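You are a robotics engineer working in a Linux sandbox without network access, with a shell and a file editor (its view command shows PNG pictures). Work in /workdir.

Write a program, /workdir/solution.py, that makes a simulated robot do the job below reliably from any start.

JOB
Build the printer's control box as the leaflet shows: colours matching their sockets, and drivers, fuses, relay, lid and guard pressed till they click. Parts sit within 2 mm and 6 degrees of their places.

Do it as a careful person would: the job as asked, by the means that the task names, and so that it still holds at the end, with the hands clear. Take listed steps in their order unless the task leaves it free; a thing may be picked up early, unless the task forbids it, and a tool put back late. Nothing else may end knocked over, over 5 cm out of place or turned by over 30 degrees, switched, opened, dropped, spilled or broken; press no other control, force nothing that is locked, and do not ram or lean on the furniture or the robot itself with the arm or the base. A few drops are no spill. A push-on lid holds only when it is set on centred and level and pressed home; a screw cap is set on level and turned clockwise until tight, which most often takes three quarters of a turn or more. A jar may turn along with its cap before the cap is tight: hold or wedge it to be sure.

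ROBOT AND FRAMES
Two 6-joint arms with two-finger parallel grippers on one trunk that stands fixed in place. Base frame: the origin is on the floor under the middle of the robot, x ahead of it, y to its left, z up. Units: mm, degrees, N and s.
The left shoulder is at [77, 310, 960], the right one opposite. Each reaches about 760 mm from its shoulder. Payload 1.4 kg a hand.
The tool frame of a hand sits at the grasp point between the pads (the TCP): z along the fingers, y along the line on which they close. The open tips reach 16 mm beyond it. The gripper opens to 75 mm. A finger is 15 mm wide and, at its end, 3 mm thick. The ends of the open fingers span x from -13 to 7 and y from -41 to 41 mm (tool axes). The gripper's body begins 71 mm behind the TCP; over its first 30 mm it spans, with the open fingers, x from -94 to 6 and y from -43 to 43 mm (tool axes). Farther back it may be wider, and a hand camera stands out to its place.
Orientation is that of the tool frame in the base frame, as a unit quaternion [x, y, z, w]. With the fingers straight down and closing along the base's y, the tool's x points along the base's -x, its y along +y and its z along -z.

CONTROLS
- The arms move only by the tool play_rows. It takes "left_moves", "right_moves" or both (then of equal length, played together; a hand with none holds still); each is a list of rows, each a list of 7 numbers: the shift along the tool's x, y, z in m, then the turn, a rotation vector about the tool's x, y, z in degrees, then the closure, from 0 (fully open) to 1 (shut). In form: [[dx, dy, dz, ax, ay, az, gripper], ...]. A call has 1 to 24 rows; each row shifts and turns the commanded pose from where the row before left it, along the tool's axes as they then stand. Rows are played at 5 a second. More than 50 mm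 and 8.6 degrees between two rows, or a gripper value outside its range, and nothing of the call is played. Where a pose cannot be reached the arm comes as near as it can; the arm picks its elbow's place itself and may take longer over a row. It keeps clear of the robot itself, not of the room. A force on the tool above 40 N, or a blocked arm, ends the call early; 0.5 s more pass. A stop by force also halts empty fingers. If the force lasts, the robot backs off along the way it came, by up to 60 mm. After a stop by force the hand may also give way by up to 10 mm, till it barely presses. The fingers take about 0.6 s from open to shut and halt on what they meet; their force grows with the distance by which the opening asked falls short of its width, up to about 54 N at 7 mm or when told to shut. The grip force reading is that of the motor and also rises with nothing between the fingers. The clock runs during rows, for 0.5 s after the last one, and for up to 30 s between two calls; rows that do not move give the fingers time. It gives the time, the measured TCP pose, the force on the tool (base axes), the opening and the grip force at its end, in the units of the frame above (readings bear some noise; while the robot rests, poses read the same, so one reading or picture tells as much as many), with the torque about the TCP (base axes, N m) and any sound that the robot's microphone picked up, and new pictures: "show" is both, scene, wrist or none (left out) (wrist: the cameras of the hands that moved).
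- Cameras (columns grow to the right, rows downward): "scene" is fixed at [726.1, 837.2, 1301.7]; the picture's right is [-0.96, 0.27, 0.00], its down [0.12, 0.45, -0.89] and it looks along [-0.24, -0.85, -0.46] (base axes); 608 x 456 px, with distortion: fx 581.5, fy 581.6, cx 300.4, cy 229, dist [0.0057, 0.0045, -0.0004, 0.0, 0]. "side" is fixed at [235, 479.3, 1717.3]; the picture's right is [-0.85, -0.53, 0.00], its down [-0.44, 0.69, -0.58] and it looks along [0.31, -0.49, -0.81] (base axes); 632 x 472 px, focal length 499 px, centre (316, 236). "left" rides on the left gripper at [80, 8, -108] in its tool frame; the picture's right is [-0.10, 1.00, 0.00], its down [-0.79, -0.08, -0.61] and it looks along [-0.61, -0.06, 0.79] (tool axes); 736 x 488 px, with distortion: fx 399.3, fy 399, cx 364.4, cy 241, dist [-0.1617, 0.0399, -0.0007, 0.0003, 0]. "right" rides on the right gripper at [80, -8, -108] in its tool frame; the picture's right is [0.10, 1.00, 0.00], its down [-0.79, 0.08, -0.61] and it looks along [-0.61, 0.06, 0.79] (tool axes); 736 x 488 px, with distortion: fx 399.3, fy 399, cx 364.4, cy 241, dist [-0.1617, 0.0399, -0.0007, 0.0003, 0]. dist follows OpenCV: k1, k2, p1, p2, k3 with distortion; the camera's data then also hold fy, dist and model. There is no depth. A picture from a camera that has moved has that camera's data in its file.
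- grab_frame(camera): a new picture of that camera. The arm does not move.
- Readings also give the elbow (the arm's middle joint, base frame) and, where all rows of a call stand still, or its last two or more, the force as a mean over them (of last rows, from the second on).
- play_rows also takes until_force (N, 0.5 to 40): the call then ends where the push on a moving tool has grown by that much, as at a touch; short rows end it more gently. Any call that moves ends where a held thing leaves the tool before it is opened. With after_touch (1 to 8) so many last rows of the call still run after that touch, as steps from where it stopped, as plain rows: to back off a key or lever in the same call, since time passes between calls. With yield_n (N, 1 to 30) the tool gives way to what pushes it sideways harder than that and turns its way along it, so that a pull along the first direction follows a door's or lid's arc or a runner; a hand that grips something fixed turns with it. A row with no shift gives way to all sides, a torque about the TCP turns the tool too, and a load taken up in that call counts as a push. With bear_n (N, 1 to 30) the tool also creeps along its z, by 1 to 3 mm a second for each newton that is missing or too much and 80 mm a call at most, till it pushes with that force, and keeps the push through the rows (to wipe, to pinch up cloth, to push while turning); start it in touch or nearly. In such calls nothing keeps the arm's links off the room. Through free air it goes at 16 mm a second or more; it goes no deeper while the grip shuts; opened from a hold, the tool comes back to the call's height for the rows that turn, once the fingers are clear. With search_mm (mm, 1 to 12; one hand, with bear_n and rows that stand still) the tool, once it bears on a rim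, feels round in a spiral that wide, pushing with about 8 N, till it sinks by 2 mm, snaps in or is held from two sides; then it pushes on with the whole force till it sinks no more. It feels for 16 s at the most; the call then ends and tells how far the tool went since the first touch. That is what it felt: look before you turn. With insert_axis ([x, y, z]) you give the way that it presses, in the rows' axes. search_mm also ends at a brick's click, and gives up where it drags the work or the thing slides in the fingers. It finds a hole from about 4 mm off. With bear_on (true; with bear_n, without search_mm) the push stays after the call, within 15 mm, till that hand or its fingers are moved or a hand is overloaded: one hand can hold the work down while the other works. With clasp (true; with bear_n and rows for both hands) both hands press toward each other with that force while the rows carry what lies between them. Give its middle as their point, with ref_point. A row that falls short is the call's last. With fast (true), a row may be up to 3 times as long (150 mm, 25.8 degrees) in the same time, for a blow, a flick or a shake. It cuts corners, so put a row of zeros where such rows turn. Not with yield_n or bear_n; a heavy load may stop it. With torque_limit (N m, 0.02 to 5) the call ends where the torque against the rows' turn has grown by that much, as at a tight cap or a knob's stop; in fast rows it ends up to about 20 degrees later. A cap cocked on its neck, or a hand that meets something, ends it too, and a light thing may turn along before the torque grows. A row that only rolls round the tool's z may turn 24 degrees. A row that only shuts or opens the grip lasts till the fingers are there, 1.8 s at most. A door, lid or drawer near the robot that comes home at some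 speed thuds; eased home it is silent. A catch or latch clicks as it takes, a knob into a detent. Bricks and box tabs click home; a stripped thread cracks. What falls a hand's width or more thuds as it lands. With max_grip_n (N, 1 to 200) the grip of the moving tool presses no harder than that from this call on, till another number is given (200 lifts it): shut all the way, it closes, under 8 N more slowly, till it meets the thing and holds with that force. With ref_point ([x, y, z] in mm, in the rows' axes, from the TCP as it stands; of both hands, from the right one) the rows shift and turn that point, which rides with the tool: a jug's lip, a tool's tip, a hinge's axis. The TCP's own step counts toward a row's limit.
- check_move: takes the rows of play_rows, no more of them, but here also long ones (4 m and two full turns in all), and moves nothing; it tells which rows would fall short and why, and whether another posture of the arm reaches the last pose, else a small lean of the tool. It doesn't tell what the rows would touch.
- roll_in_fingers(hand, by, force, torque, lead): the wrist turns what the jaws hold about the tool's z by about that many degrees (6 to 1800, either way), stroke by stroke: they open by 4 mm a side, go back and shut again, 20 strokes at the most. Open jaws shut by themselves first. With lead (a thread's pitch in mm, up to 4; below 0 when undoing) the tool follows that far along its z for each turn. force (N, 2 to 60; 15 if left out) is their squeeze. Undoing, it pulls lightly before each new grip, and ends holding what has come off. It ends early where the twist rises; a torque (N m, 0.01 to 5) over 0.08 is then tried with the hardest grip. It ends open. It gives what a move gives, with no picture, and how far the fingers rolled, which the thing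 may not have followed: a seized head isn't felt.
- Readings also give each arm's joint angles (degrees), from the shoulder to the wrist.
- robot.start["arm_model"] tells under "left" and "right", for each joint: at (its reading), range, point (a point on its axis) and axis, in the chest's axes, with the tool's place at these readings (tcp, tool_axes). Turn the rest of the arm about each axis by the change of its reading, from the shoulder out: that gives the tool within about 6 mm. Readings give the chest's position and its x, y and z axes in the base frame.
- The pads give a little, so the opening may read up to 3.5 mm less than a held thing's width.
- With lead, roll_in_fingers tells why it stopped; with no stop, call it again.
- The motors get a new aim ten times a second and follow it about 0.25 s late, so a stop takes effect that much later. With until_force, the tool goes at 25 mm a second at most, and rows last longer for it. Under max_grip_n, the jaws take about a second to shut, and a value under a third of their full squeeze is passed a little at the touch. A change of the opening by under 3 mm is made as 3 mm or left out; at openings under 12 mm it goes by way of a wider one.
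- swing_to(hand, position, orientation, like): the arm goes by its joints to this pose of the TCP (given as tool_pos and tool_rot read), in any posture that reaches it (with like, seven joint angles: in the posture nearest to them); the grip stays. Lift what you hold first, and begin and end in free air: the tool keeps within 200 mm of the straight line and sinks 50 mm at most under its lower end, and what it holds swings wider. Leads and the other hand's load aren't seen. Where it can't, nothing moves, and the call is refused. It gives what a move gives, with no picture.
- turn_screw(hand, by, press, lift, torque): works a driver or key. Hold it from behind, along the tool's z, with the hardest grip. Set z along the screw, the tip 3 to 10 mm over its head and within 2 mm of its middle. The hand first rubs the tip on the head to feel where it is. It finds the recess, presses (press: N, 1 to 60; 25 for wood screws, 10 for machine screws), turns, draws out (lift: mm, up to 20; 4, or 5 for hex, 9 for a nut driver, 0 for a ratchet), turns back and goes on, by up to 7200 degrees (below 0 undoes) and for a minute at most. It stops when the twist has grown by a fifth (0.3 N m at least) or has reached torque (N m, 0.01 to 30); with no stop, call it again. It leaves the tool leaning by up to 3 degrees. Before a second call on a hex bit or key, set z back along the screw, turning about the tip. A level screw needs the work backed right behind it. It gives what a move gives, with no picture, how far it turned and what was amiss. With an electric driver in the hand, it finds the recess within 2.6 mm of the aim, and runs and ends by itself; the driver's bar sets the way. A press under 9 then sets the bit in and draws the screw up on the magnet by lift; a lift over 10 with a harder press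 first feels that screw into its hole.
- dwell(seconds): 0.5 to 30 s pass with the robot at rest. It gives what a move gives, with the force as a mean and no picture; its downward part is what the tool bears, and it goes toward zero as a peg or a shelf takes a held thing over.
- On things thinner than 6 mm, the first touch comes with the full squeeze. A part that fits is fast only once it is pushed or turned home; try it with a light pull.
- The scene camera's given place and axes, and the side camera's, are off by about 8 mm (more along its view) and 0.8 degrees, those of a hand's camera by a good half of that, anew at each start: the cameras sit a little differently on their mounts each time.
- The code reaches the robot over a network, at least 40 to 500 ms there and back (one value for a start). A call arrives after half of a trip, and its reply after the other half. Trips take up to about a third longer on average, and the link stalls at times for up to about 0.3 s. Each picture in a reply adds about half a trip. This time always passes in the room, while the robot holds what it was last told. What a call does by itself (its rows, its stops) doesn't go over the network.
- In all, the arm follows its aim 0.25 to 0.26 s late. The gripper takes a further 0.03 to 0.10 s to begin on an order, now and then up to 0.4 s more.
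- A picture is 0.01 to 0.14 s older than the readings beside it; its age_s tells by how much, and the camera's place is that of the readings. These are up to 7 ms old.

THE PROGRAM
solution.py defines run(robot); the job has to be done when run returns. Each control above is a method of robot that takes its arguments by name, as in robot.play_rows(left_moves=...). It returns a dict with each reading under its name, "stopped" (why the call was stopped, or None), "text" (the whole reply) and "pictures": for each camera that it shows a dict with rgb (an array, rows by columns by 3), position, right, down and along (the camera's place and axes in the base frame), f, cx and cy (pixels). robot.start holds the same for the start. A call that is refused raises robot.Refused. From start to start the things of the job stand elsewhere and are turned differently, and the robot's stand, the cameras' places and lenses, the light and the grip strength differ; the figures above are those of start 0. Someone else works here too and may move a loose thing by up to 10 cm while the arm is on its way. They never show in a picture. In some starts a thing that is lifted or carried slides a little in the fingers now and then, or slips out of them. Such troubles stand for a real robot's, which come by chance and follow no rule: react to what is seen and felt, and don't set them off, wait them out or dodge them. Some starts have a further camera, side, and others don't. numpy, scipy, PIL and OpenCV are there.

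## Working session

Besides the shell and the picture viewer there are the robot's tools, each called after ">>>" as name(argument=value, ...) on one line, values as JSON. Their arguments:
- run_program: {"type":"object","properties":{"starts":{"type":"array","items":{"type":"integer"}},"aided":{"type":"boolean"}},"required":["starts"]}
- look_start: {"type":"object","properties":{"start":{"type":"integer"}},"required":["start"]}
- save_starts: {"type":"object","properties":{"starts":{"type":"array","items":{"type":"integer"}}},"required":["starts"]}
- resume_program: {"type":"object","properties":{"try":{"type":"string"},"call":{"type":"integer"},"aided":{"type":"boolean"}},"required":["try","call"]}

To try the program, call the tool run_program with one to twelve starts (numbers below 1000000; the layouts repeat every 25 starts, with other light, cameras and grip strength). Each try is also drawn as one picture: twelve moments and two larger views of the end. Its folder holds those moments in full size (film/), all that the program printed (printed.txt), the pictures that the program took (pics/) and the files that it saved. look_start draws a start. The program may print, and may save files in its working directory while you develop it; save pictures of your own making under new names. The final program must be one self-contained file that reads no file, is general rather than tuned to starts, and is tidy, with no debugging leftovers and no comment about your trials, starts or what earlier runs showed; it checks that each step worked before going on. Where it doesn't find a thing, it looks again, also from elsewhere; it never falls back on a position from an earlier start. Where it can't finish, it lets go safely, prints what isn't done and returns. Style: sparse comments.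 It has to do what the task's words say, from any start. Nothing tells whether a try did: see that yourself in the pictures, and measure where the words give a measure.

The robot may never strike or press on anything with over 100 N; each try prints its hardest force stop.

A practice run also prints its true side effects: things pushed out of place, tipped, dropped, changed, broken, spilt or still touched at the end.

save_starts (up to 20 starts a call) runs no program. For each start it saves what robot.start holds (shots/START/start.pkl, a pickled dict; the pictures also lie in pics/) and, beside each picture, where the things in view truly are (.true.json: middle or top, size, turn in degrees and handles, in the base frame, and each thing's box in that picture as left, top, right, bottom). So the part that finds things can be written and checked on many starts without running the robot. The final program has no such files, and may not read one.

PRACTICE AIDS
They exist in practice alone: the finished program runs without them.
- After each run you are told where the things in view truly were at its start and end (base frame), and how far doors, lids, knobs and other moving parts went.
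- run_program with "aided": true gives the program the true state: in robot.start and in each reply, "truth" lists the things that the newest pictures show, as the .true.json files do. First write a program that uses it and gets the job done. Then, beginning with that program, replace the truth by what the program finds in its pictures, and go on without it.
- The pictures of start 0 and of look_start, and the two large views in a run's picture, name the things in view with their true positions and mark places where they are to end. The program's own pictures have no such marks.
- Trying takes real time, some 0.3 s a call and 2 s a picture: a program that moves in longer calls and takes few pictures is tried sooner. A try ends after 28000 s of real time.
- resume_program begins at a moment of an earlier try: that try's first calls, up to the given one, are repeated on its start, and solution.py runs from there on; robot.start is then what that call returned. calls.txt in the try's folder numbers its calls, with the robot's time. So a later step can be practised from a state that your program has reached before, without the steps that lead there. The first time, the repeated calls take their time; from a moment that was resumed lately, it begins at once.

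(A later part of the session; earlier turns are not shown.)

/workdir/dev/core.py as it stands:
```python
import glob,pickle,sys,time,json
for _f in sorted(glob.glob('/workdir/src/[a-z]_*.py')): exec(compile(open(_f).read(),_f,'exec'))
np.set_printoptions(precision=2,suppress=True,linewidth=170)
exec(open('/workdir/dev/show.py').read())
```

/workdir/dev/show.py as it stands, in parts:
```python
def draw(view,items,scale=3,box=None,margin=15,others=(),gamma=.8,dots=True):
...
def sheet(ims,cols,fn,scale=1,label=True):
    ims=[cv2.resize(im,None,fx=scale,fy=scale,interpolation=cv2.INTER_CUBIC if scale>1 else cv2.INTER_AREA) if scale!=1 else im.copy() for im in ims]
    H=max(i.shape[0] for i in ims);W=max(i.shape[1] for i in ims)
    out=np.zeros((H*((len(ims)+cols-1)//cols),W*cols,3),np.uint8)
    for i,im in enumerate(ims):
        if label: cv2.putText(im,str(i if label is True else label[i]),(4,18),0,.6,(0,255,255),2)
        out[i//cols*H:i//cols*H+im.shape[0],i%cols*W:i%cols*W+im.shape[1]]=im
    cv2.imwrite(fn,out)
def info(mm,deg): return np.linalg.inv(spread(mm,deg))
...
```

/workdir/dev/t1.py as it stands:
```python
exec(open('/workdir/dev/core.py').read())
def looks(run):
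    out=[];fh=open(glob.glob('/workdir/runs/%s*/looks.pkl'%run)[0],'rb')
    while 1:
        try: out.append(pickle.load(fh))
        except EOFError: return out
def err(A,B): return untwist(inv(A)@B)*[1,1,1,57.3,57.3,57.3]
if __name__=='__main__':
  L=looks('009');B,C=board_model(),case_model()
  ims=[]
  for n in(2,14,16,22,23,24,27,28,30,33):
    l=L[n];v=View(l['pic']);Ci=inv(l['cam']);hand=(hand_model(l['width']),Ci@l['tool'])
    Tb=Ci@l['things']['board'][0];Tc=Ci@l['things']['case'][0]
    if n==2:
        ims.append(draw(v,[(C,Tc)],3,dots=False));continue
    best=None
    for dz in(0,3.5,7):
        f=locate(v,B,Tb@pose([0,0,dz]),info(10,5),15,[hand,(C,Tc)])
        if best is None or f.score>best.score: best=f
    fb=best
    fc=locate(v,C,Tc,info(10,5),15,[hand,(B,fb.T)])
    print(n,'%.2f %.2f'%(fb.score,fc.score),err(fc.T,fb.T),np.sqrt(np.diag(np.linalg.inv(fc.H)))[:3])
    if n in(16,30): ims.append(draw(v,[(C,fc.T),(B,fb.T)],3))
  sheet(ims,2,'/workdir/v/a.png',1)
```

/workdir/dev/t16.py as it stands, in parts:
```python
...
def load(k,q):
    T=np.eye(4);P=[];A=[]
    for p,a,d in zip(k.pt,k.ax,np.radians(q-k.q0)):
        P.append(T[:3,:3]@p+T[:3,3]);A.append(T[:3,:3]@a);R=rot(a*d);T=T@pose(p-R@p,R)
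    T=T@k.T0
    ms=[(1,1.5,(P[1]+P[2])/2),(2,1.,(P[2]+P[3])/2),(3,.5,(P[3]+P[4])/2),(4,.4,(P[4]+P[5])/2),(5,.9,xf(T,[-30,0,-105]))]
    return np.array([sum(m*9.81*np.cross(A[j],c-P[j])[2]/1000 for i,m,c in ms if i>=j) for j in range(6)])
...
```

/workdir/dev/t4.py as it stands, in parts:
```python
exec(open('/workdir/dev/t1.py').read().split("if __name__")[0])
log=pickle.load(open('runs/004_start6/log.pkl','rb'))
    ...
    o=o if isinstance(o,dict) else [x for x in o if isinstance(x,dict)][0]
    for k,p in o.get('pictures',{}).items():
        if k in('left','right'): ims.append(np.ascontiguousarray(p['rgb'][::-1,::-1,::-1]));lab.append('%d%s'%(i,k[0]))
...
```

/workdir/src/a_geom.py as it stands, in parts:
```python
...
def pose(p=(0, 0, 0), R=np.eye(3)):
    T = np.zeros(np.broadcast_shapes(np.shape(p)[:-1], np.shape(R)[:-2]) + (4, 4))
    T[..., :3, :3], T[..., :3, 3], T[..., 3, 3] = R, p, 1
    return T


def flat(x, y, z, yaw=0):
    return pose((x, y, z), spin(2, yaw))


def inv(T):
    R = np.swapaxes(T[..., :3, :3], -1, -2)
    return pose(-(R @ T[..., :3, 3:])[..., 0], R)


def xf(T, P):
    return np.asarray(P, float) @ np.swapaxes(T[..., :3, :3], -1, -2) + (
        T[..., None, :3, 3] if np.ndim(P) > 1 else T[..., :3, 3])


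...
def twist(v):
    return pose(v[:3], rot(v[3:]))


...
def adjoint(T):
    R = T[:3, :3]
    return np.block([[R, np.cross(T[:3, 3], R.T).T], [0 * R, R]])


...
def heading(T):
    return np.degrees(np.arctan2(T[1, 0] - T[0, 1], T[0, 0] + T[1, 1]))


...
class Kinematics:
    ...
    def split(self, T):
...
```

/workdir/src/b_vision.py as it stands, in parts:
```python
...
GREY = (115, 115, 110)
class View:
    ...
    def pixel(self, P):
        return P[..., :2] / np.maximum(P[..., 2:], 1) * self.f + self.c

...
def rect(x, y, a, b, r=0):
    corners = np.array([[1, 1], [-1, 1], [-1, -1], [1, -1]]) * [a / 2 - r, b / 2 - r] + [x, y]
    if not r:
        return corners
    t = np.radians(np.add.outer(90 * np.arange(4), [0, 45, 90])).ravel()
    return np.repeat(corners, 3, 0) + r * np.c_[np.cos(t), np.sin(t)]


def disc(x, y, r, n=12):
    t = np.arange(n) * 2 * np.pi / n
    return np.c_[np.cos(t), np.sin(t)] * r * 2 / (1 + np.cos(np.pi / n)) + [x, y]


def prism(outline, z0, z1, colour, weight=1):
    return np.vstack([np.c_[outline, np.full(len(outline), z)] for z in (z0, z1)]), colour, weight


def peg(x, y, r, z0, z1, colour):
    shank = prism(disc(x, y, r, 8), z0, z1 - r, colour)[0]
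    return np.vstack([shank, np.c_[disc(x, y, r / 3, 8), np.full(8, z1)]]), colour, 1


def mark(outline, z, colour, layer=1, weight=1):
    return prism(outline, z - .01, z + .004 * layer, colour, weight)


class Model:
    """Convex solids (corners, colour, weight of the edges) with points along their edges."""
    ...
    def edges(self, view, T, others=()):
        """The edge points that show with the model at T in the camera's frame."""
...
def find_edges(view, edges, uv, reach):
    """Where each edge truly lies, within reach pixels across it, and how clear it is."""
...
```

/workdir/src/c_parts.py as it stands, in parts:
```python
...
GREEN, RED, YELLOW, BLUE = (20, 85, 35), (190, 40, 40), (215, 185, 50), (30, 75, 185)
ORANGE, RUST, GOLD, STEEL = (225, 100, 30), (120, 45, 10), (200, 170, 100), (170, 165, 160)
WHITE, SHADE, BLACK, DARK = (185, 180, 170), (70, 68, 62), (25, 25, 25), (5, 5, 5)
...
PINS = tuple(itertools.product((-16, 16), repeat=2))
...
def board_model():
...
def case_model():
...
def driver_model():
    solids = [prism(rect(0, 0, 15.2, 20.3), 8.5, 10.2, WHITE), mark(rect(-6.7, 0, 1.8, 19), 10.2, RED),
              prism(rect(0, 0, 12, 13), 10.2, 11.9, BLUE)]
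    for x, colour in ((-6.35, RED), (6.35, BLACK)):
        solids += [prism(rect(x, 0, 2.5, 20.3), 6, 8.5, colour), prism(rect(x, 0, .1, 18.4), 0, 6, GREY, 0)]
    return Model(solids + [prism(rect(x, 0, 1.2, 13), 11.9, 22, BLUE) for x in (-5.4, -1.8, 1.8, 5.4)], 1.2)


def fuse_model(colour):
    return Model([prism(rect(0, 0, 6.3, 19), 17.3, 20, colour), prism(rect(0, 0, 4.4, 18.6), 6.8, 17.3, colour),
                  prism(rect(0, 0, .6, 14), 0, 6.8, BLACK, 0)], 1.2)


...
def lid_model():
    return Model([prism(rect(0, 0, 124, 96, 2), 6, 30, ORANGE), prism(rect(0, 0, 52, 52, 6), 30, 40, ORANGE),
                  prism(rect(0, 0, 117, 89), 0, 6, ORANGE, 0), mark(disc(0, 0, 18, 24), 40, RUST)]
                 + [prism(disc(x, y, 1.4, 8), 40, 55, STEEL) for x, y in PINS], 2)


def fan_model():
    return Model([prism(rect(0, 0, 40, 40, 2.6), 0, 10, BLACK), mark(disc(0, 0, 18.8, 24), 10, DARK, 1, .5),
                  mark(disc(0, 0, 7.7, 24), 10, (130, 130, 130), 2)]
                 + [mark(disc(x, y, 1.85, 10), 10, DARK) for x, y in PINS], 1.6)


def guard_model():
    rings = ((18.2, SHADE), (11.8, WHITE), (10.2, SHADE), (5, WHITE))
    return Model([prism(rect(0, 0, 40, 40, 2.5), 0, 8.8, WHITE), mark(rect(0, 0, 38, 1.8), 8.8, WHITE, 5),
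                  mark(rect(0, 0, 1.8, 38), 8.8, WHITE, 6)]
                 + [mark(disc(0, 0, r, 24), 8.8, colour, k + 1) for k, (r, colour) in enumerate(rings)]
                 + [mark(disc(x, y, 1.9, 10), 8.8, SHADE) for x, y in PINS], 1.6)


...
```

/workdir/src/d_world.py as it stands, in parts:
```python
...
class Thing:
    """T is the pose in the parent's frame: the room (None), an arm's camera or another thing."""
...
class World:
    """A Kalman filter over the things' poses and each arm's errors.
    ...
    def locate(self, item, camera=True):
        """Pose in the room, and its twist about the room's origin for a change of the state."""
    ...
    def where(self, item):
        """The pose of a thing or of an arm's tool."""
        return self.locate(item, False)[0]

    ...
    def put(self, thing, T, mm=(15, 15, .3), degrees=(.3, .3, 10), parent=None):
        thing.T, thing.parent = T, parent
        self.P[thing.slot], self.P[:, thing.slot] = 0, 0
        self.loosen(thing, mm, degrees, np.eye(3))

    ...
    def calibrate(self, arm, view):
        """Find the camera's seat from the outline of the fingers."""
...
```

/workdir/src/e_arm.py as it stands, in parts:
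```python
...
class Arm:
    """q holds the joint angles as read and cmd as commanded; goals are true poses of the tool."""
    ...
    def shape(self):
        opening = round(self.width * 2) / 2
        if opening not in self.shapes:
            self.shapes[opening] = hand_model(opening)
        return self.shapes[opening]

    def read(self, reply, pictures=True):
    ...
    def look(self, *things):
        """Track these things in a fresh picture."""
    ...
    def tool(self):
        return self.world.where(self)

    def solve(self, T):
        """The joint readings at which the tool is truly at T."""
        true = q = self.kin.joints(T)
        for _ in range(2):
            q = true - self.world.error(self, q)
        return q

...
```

View /workdir/v/a.png

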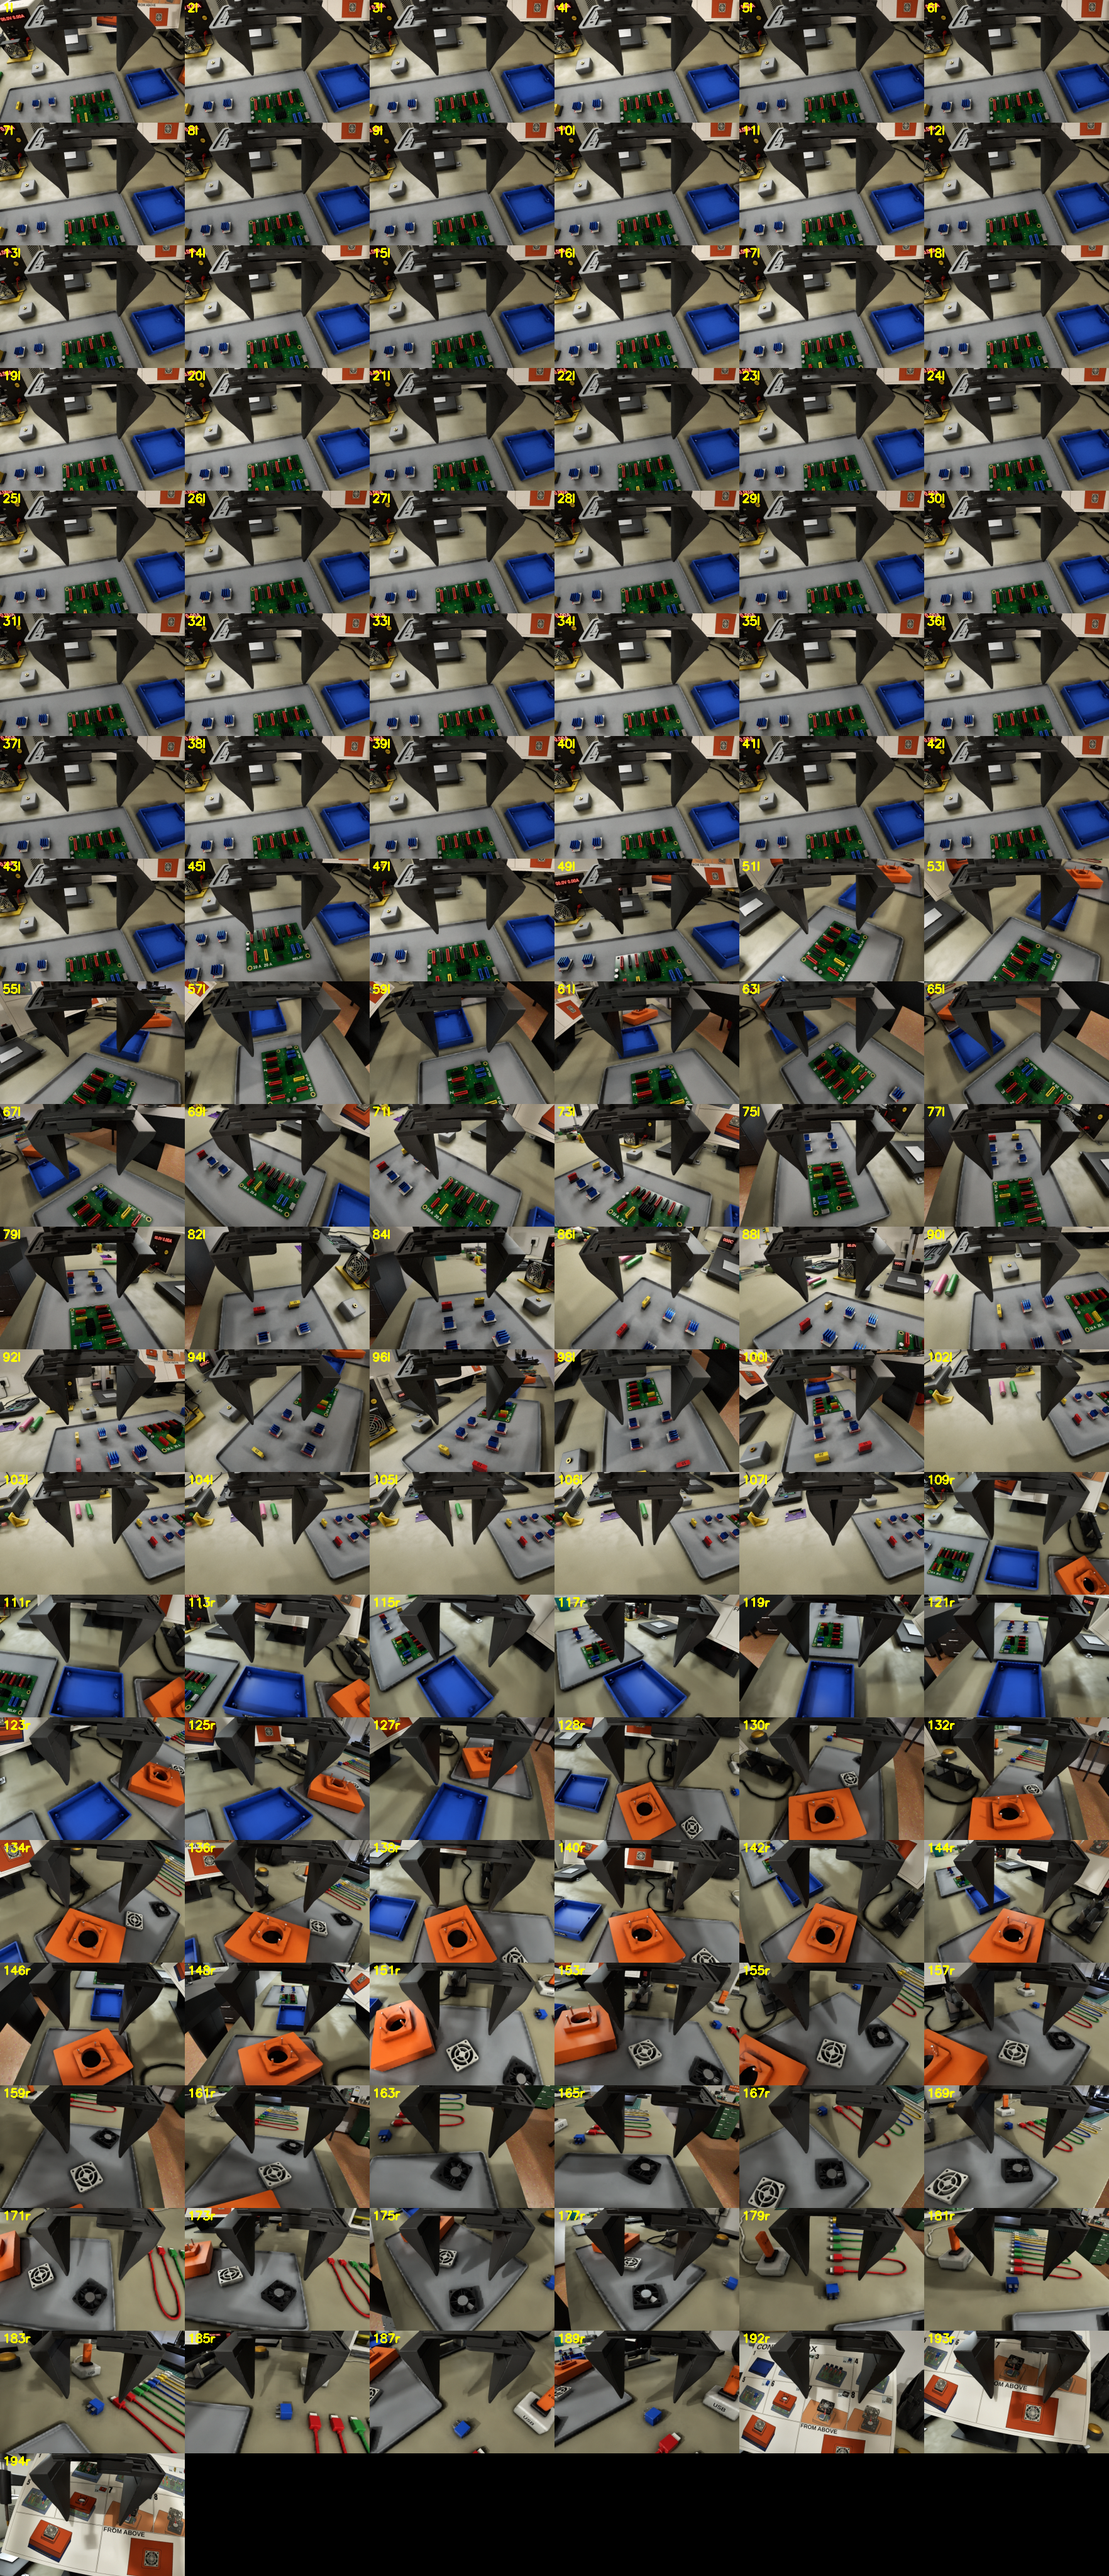

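```bash
cd /workdir && cat > dev/jba.py <<'E'
exec(open('/workdir/dev/t1.py').read().split("if __name__")[0])
from scipy.spatial import cKDTree
def jba(makers,pars,things,views,fixed=(),iters=6,reach=2,sig=1.5,free=()):
    """makers: kind->fn; pars: kind->dict; things: list of [kind,T]; views: list of [view,C,hand model,hand T in cam]"""
    keys=[(k,p) for k in pars for p in pars[k] if (k+'.'+p) not in fixed and k not in fixed]
    n0=len(keys);n1=n0+6*len(things);N=n1+6*len(views)
    for it in range(iters):
        M={k:makers[k](**pars[k]) for k in makers};dP={}
        for k,p in keys:
            M2=makers[k](**{**pars[k],p:pars[k][p]+1e-3});d,j=cKDTree(M2.P).query(M[k].P);dP[k,p]=(M2.P[j]-M[k].P)/1e-3*(d<.01)[:,None]
        A=np.zeros((N,N));b=np.zeros(N);A[:n0,:n0]=np.eye(n0)/sig**2;st={}
        for i,(k,T) in enumerate(things):
            s=slice(n1-6*len(things)+6*i,n0+6*i+6);ad=adjoint(pose(R=T[:3,:3]))
            A[s,s]+=ad.T@(info(5,3) if i in free else info([5,5,.01],[.01,.01,3]))@ad
        for vi,(v,C,hm,hT) in enumerate(views):
            s=slice(n1+6*vi,n1+6*vi+6);A[s,s]+=info(3,1);Ci=inv(C)
            for i,(k,T) in enumerate(things):
                Tc=Ci@T
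                if np.linalg.norm(Tc[:3,3])>260: continue
                e=M[k].edges(v,Tc,[(hm,hT)]+[(M[k2],Ci@T2) for j,(k2,T2) in enumerate(things) if j!=i])
                if len(e['i'])<25: continue
                P=xf(Tc,e['P']);goal,clear=find_edges(v,e,v.pixel(P),reach);miss=((goal-v.pixel(P))*e['n']).sum(1)
                w=2*e['w']*clear/(1+(miss/(reach*(.5 if it<iters/2 else .3)))**2)**2
                g=(np.c_[e['n'],-(e['n']*P[:,:2]).sum(1)/P[:,2]]*(v.f/P[:,2:]));gm=g@Tc[:3,:3]
                idx=[j for j,(k2,p) in enumerate(keys) if k2==k]
                J=np.c_[np.array([(gm*dP[keys[j]][e['i']]).sum(1) for j in idx]).reshape(len(idx),len(gm)).T,gm,np.cross(e['P'],gm),-g,-np.cross(P,g)]
                idx=idx+list(range(n0+6*i,n0+6*i+6))+list(range(s.start,s.stop))
                A[np.ix_(idx,idx)]+=(J*w[:,None]).T@J;b[idx]+=J.T@(w*miss)
                st.setdefault(k,[]).append((clear*np.exp(-.5*(miss/.6)**2))@e['w']/e['w'].sum())
        x=np.linalg.solve(A,b)*1.3
        for (k,p),d in zip(keys,x): pars[k][p]+=d
        for i,t in enumerate(things): t[1]=t[1]@twist(x[n0+6*i:n0+6*i+6])
        for vi,v in enumerate(views): v[1]=v[1]@twist(x[n1+6*vi:n1+6*vi+6])
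    for k in pars: print(k,'%.3f'%np.mean(st.get(k,0)),', '.join('%s=%.2f'%(p,pars[k][p]) for p in pars[k]))
class Fake: pass
def replay(hand,idx,names):
    log=pickle.load(open('/workdir/runs/004_start6/log.pkl','rb'));r=Fake();r.start=pickle.load(open('/workdir/shots/6/start.pkl','rb'))
    a=Arm(r,hand);ths=[Thing(n,m,least=.3) for n,m,T in names];w=World([a],ths)
    for t,(n,m,T) in zip(ths,names): w.put(t,T,(1.,1,.2),(.2,.2,1) if 'fuse' not in n else (2,2,2))
    w.calibrate(a,a.view);w.calibrate(a,a.view);views=[]
    for i in idx:
        if hand not in log[i].get('pictures',{}): continue
        a.read(log[i]);v=a.view;res=a.look(*ths);C=w.locate(a)[0]
        views.append([v,C,a.shape(),inv(C)@a.tool()])
    return [w.where(t) for t in ths],views
E
cat > dev/t5.py <<'E'
exec(open('/workdir/dev/jba.py').read())
D=driver_model()
names=[('board',board_model(),flat(387,133,754,-88)),('case',case_model(),flat(411,-39,750,-89))]+[('driver',D,flat(x,y,754,-88)) for x,y in((347,271),(348,229),(412,274),(413,232))]+[('fuse',fuse_model(RED),flat(345,319,754,-88)),('fusey',fuse_model(YELLOW),flat(410,321,754,-88))]
Ts,views=replay('left',[1,2]+list(range(43,103)),names)
for v in views: v[0].slopes={}
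pickle.dump((Ts,views),open('v/left.pkl','wb'))
print(len(views),[T[:3,3] for T in Ts])
names=[('case',case_model(),flat(411,-39,750,-89)),('lid',lid_model(),flat(384,-217,754,33)),('fan',fan_model(),flat(334,-430,754,150)),('guard',guard_model(),flat(361,-335,754,-51)),('board',board_model(),flat(387,133,754,-88))]
Ts,views=replay('right',range(108,190),names)
for v in views: v[0].slopes={}
pickle.dump((Ts,views),open('v/right.pkl','wb'))
print(len(views),[T[:3,3] for T in Ts])
E
time python dev/t5.py
cat > dev/t6.py <<'E'
exec(open('/workdir/dev/jba.py').read())
Ts,views=pickle.load(open('v/left.pkl','rb'))
def board(a=109.8,b=81.8,t=1.6,st=9.1,sw=4.65,slot=1.55,dl=22,dy=21,dp=24,ds=6.35,fx=-38,gx=-20,fy=-20,fl=18.5,rx=32,rs=5,rl=16.5,e=3,px=49.7,py=35.7,hx=2,hy=-9,ha=20,hb=13,hh=21.6):
    def strip(x,y,l,c): return [prism(rect(x,y,sw,l),t,st,c),mark(rect(x,y,slot,l-e),st,DARK)]
    S=[prism(rect(0,0,a,b,2),0,t,GREEN),prism(rect(hx,hy,ha,hb),t,hh,DARK),prism(rect(2,-28,12,12),1.6,2.9,BLACK),prism(rect(50.8,-20,6.7,12),1.6,6.4,STEEL)]
    for x,y in((-px,-py),(px,-py),(-px,py),(px,4)): S+=[mark(disc(x,y,3.95),t,GOLD),mark(disc(x,y,2.3),t,DARK,2)]
    for k in(-1.5,-.5,.5,1.5): S+=strip(k*dp-ds,dy,dl,RED)+strip(k*dp+ds,dy,dl,BLACK)
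    return Model(S+strip(fx,fy,fl,RED)+strip(gx,fy,fl,YELLOW)+strip(rx-rs,fy,rl,BLUE)+strip(rx+rs,fy,rl,BLUE),2)
def driver(a=15.2,b=20.3,z1=6,z2=8.5,z3=10.2,z4=11.9,h=22,ha=12,hb=13,ft=1.2,hw=2.5,hl=20.3,sx=6.7,sw=1.8,sl=19):
    S=[prism(rect(0,0,a,b),z2,z3,WHITE),mark(rect(-sx,0,sw,sl),z3,RED),prism(rect(0,0,ha,hb),z3,z4,BLUE)]
    for x,c in((-6.35,RED),(6.35,BLACK)): S+=[prism(rect(x,0,hw,hl),z1,z2,c),prism(rect(x,0,.1,18.4),0,z1,GREY,0)]
    return Model(S+[prism(rect(k*(ha-ft)/2,0,ft,hb),z4,h,BLUE) for k in(-1,-1/3,1/3,1)],1.2)
def fuse(c):
    def f(a=6.3,b=19,z1=6.8,z2=17.3,h=20,a2=4.4,b2=18.6): return Model([prism(rect(0,0,a,b),z2,h,c),prism(rect(0,0,a2,b2),z1,z2,c),prism(rect(0,0,.6,14),0,z1,BLACK,0)],1.2)
    return f
import inspect
mk=dict(board=board,driver=driver,fuse=fuse(RED),fusey=fuse(YELLOW),case=case_model)
pars={k:{n:p.default for n,p in inspect.signature(f).parameters.items()} for k,f in mk.items()}
things=[[k,T] for k,T in zip(['board','case']+['driver']*4+['fuse','fusey'],Ts)]
for t in things:
    if 'fuse' not in t[0]: t[1]=flat(*t[1][:2,3],750 if t[0]=='case' else 754,heading(t[1]))
jba(mk,pars,things,views,fixed=('board.dp','board.t','fuse.h','fusey.h'),iters=4,reach=3,free=(6,7))
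jba(mk,pars,things,views,fixed=('board.dp','board.t','fuse.h','fusey.h'),iters=6,free=(6,7))
for k,T in things: print(k,T[:3,3],T[:3,2]*57.3)
pickle.dump((things,views,pars),open('v/left2.pkl','wb'))
M={k:mk[k](**pars[k]) for k in mk};ims=[]
for i,vi in((2,21),(3,23),(4,25),(5,27),(6,21),(7,27),(6,29),(7,23)):
    v,C,_,_=views[vi];k,T=things[i];T=inv(C)@T;u=v.pixel(xf(T,np.array([0,0,10.])));ims.append(draw(v,[(M[k],T)],5,np.r_[u-40,u+40].clip(0),gamma=.6))
sheet(ims,4,'v/a.png')
E
time python dev/t6.py
```

```text
32 [array([387.56, 132.95, 754.29]), array([407.93, -39.25, 749.58]), array([350.36, 272.42, 754.62]), array([351.04, 230.49, 754.56]), array([415.38, 273.59, 754.1 ]), array([416.08, 231.59, 754.07]), array([349.23, 320.13, 753.51]), array([414.49, 321.68, 753.27])]
41 [array([407.64, -40.38, 749.95]), array([ 381.15, -218.47,  753.23]), array([ 331.37, -431.64,  754.06]), array([ 358.18, -336.92,  754.42]), array([383.44, 132.14, 754.33])]
board 0.661 a=109.54, b=81.58, t=1.60, st=9.08, sw=4.68, slot=1.46, dl=22.00, dy=20.99, dp=24.00, ds=6.35, fx=-38.00, gx=-19.98, fy=-20.01, fl=18.49, rx=32.03, rs=5.01, rl=16.45, e=3.13, px=49.55, py=35.53, hx=2.02, hy=-9.04, ha=19.96, hb=12.88, hh=21.24
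driver 0.615 a=15.20, b=20.27, z1=6.20, z2=8.65, z3=10.41, z4=12.34, h=22.12, ha=11.90, hb=12.75, ft=1.12, hw=2.52, hl=20.16, sx=6.74, sw=1.71, sl=18.97
fuse 0.728 a=6.27, b=18.67, z1=7.11, z2=17.56, h=20.00, a2=4.18, b2=18.81
fusey 0.813 a=6.30, b=18.81, z1=7.22, z2=17.78, h=20.00, a2=4.27, b2=18.83
case 0.412 
board 0.684 a=109.53, b=81.61, t=1.60, st=9.05, sw=4.69, slot=1.46, dl=22.02, dy=21.01, dp=24.00, ds=6.35, fx=-38.01, gx=-19.98, fy=-20.01, fl=18.53, rx=32.01, rs=5.00, rl=16.47, e=3.16, px=49.54, py=35.54, hx=2.01, hy=-9.01, ha=19.96, hb=12.86, hh=21.29
driver 0.666 a=15.20, b=20.31, z1=6.19, z2=8.62, z3=10.39, z4=12.43, h=22.10, ha=11.92, hb=12.79, ft=1.14, hw=2.54, hl=20.27, sx=6.74, sw=1.70, sl=19.01
fuse 0.743 a=6.17, b=18.67, z1=7.08, z2=17.35, h=20.00, a2=4.22, b2=18.80
fusey 0.824 a=6.29, b=18.85, z1=7.18, z2=17.35, h=20.00, a2=4.26, b2=18.87
case 0.480 
board [387.77 133.19 754.  ] [ 0.05 -0.   57.3 ]
case [408.03 -38.32 750.  ] [-0.02  0.01 57.3 ]
driver [350.09 272.44 754.  ] [-0.   -0.01 57.3 ]
driver [350.86 230.44 753.99] [-0.   -0.01 57.3 ]
driver [415.15 273.7  753.97] [-0.01 -0.01 57.3 ]
driver [415.8  231.76 754.03] [-0.01  0.   57.3 ]
fuse [349.15 320.6  752.9 ] [ 0.17 -1.75 57.27]
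fusey [414.32 321.74 752.98] [ 0.18 -1.33 57.28]
real	0m13.892s
user	0m12.740s
sys	0m1.673s
Traceback (most recent call last):
  File "/workdir/dev/t6.py", line 28, in <module>
    v,C,_,_=views[vi];k,T=things[i];T=inv(C)@T;u=v.pixel(xf(T,np.array([0,0,10.])));ims.append(draw(v,[(M[k],T)],5,np.r_[u-40,u+40].clip(0),gamma=.6))
                                                                                               ~~~~^^^^^^^^^^^^^^^^^^^^^^^^^^^^^^^^^^^^^^^^^^^^^^^^^^
  File "<string>", line 9, in draw
cv2.error: OpenCV(4.12.0) /io/opencv/modules/imgproc/src/resize.cpp:4208: error: (-215:Assertion failed) !ssize.empty() in function 'resize'


real	0m15.917s
user	0m19.474s
sys	0m0.719s
```

View /workdir/v/a.png

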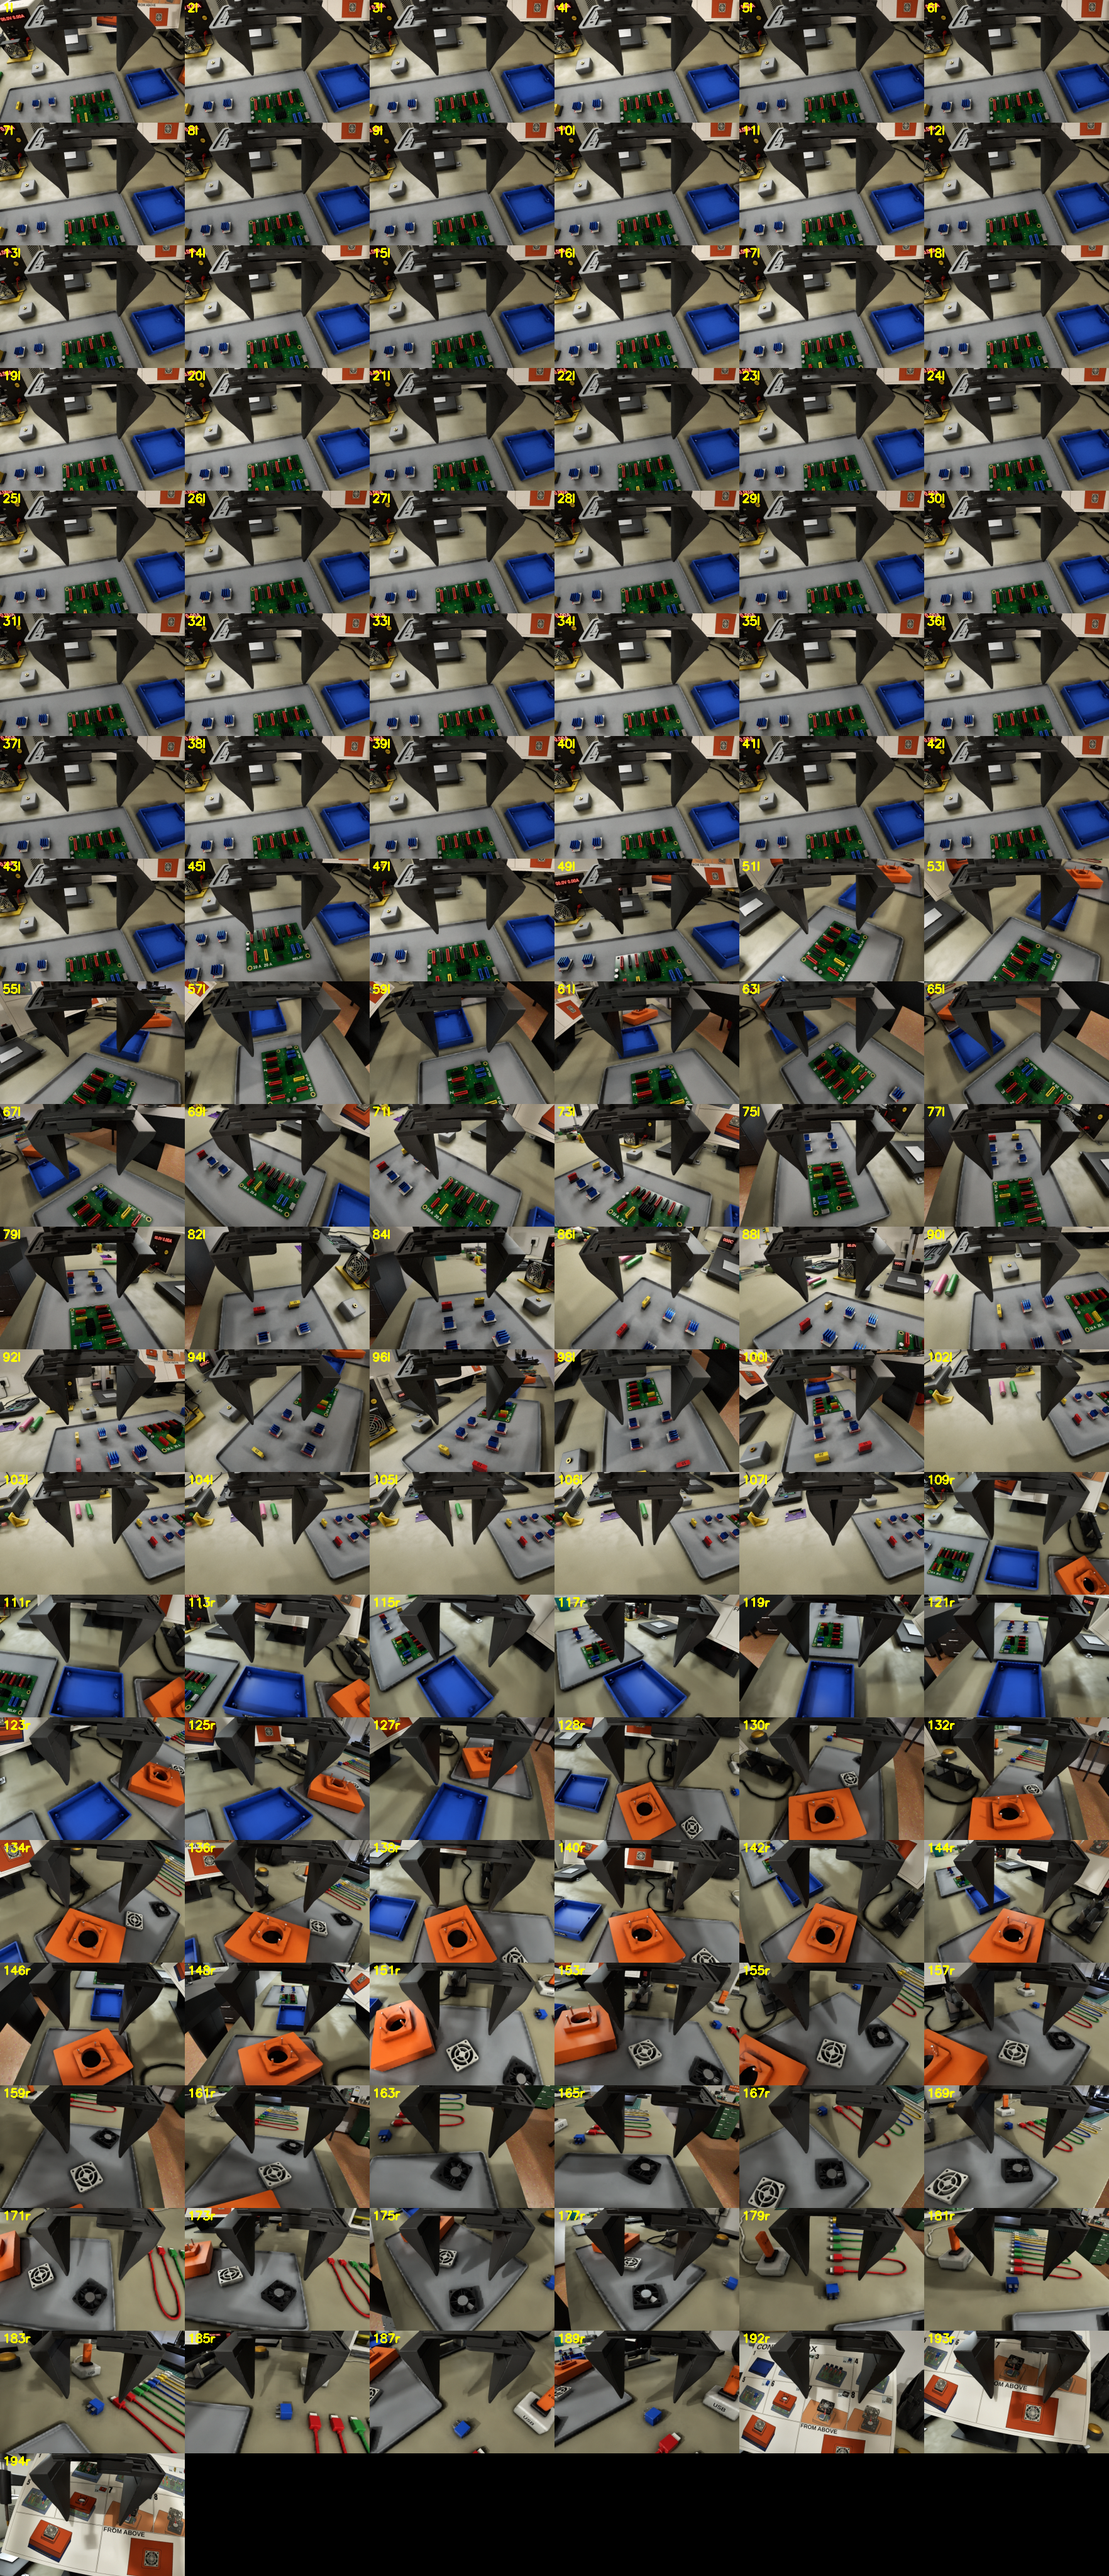

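```bash
cd /workdir && cat > dev/t7.py <<'E'
exec(open('/workdir/dev/jba.py').read())
Ts,views=pickle.load(open('v/right.pkl','rb'))
M=[case_model(),lid_model(),fan_model(),guard_model()];ims=[]
for i,vi,sc,h in((1,12,1.6,150),(1,18,1.6,150),(1,16,3,80),(2,28,4,60),(3,22,4,60),(3,26,4,60)):
    v,C,_,_=views[vi];T=inv(C)@Ts[i];u=v.pixel(xf(T,M[i].centre+[0,0,10*(i==1)])).clip(h,np.array(v.size)-h)
    ims.append(draw(v,[(M[i],T)],sc,np.r_[u-h,u+h],gamma=.7))
sheet(ims,3,'v/a.png')
E
rm v/a.png; python dev/t7.py
```

```text
(no output)
```

View /workdir/v/a.png

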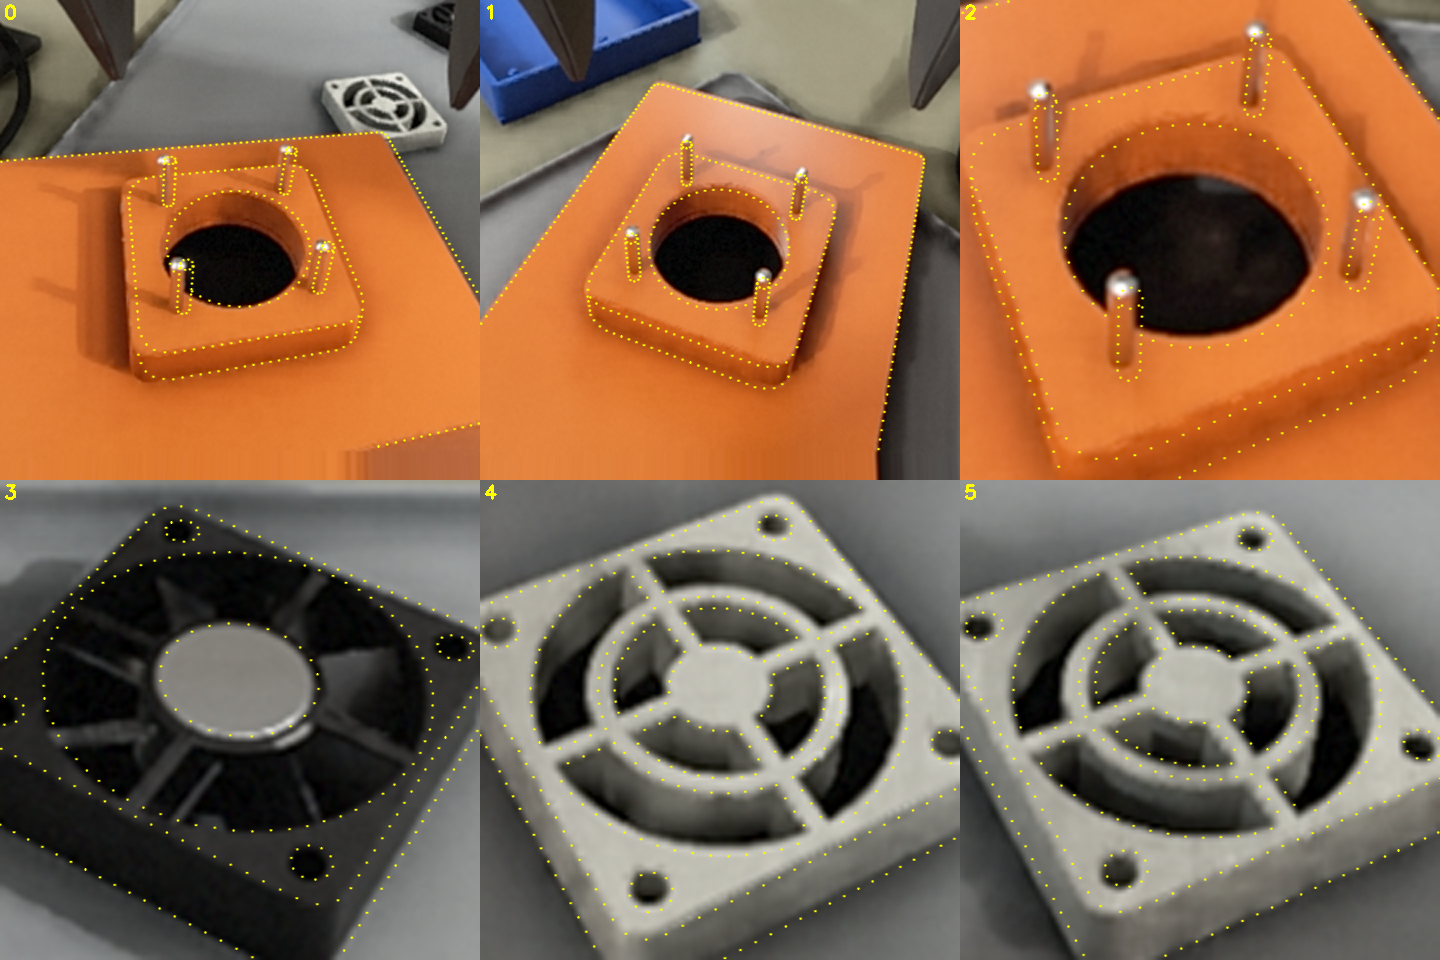

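```bash
cd /workdir && cat > dev/t8.py <<'E'
exec(open('/workdir/dev/jba.py').read())
Ts,views=pickle.load(open('v/right.pkl','rb'))
def case(a=123.6,b=95.8,h=22,wa=3,wb=3,r=3,z0=2.9,fl=6.3,pr=4,ph=11.3,qr=1.9,qh=18,px=49.5,py=35.5,pk=4):
    out=rect(0,0,a,b,r);S=[prism(rect(0,0,a-.2,b-.2,.6),z0,fl,BLUE)]
    for s in(1,-1): S+=[prism(s*np.vstack([out[:6],[[-a/2,b/2-wb],[a/2,b/2-wb]]]),fl,h,BLUE),prism(rect(s*(a-wa)/2,0,wa,b-2*wb),fl,h,BLUE)]
    for x,y in((-px,-py),(px,-py),(-px,py),(px,pk)): S+=[prism(disc(x,y,pr),fl,ph,BLUE),peg(x,y,qr,ph,qh,BLUE)]
    return Model(S,2)
def lid(a=124,b=96,r=2,z0=6,z1=30,ba=52,br=6,z2=40.5,hr=18,pr=1.4,h=55.5,p=16):
    return Model([prism(rect(0,0,a,b,r),z0,z1,ORANGE),prism(rect(0,0,ba,ba,br),z1,z2,ORANGE),mark(disc(0,0,hr,24),z2,RUST)]+[peg(x*p/16,y*p/16,pr,z2,h,STEEL) for x,y in PINS],2)
def fan(a=40,r=2.6,h=10,z0=0,R=18.8,hub=7.7,hr=1.85,p=16,hz=.01):
    return Model([prism(rect(0,0,a,a,r),z0,h,BLACK),mark(disc(0,0,R,24),h,DARK,1,.5),mark(disc(0,0,hub,24),h+hz,(130,130,130),2)]+[mark(disc(x*p/16,y*p/16,hr,10),h,DARK) for x,y in PINS],1.6)
def guard(a=40,r=2.5,h=8.8,z0=0,r1=18.2,r2=11.8,r3=10.2,r4=5,w=1.8,hr=1.9,p=16):
    return Model([prism(rect(0,0,a,a,r),z0,h,WHITE),mark(rect(0,0,38,w),h,WHITE,5),mark(rect(0,0,w,38),h,WHITE,6)]+[mark(disc(0,0,q,24),h,c,k+1) for k,(q,c) in enumerate(((r1,SHADE),(r2,WHITE),(r3,SHADE),(r4,WHITE)))]+[mark(disc(x*p/16,y*p/16,hr,10),h,SHADE) for x,y in PINS],1.6)
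import inspect
mk=dict(case=case,lid=lid,fan=fan,guard=guard)
pars={k:{n:p.default for n,p in inspect.signature(f).parameters.items()} for k,f in mk.items()}
things=[[k,flat(*T[:2,3],750 if k=='case' else 754,heading(T))] for k,T in zip(mk,Ts)]
fx=('case.px','case.h','lid.p','fan.p','guard.p','fan.hz','fan.z0','guard.z0')
jba(mk,pars,things,views,fixed=fx,iters=6,reach=4,free=(1,2,3))
jba(mk,pars,things,views,fixed=fx,iters=8,free=(1,2,3))
for k,T in things: print(k,T[:3,3],T[:3,2]*57.3)
pickle.dump((things,views,pars),open('v/right2.pkl','wb'))
M=[mk[k](**pars[k]) for k in mk];ims=[]
for i,vi,sc,h in((1,7,3,80),(1,23,2,120),(1,16,3,80),(2,28,3.4,70),(3,22,3.4,70),(0,2,1.4,170)):
    v,C,_,_=views[vi];T=inv(C)@things[i][1];u=v.pixel(xf(T,M[i].centre+[0,0,10*(i==1)])).clip(h,np.array(v.size)-h)
    ims.append(draw(v,[(M[i],T)],sc,np.r_[u-h,u+h],gamma=.7))
sheet(ims,3,'v/a.png')
E
rm v/a.png; python dev/t8.py
```

```text
case 0.424 a=123.39, b=97.68, h=22.00, wa=3.03, wb=3.09, r=2.46, z0=2.99, fl=4.79, pr=3.49, ph=10.91, qr=2.24, qh=16.81, px=49.50, py=35.98, pk=4.35
lid 0.766 a=123.82, b=95.88, r=2.46, z0=5.77, z1=29.94, ba=51.88, br=3.47, z2=39.82, hr=17.92, pr=1.37, h=56.36, p=16.00
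fan 0.679 a=39.94, r=2.69, h=9.70, z0=0.00, R=18.77, hub=7.57, hr=1.82, p=16.00, hz=0.01
guard 0.905 a=39.99, r=2.62, h=8.37, z0=0.00, r1=17.96, r2=12.51, r3=10.46, r4=5.01, w=2.02, hr=1.73, p=16.00
case 0.461 a=123.34, b=98.19, h=22.00, wa=3.07, wb=3.19, r=2.82, z0=2.52, fl=4.82, pr=3.48, ph=11.41, qr=2.16, qh=16.86, px=49.50, py=36.04, pk=4.34
lid 0.772 a=124.03, b=96.06, r=2.52, z0=5.89, z1=29.84, ba=51.98, br=3.51, z2=39.75, hr=17.95, pr=1.40, h=56.48, p=16.00
fan 0.683 a=39.96, r=2.68, h=9.68, z0=0.00, R=18.78, hub=7.57, hr=1.81, p=16.00, hz=0.01
guard 0.905 a=40.01, r=2.60, h=8.38, z0=0.00, r1=17.97, r2=12.52, r3=10.47, r4=5.02, w=2.03, hr=1.73, p=16.00
case [405.93 -40.77 750.  ] [-0.  -0.  57.3]
lid [ 380.16 -218.34  753.47] [ 0.63 -0.07 57.3 ]
fan [ 329.86 -430.83  755.37] [ 0.59  0.07 57.3 ]
guard [ 356.84 -336.52  755.37] [ 0.63 -0.02 57.3 ]
```

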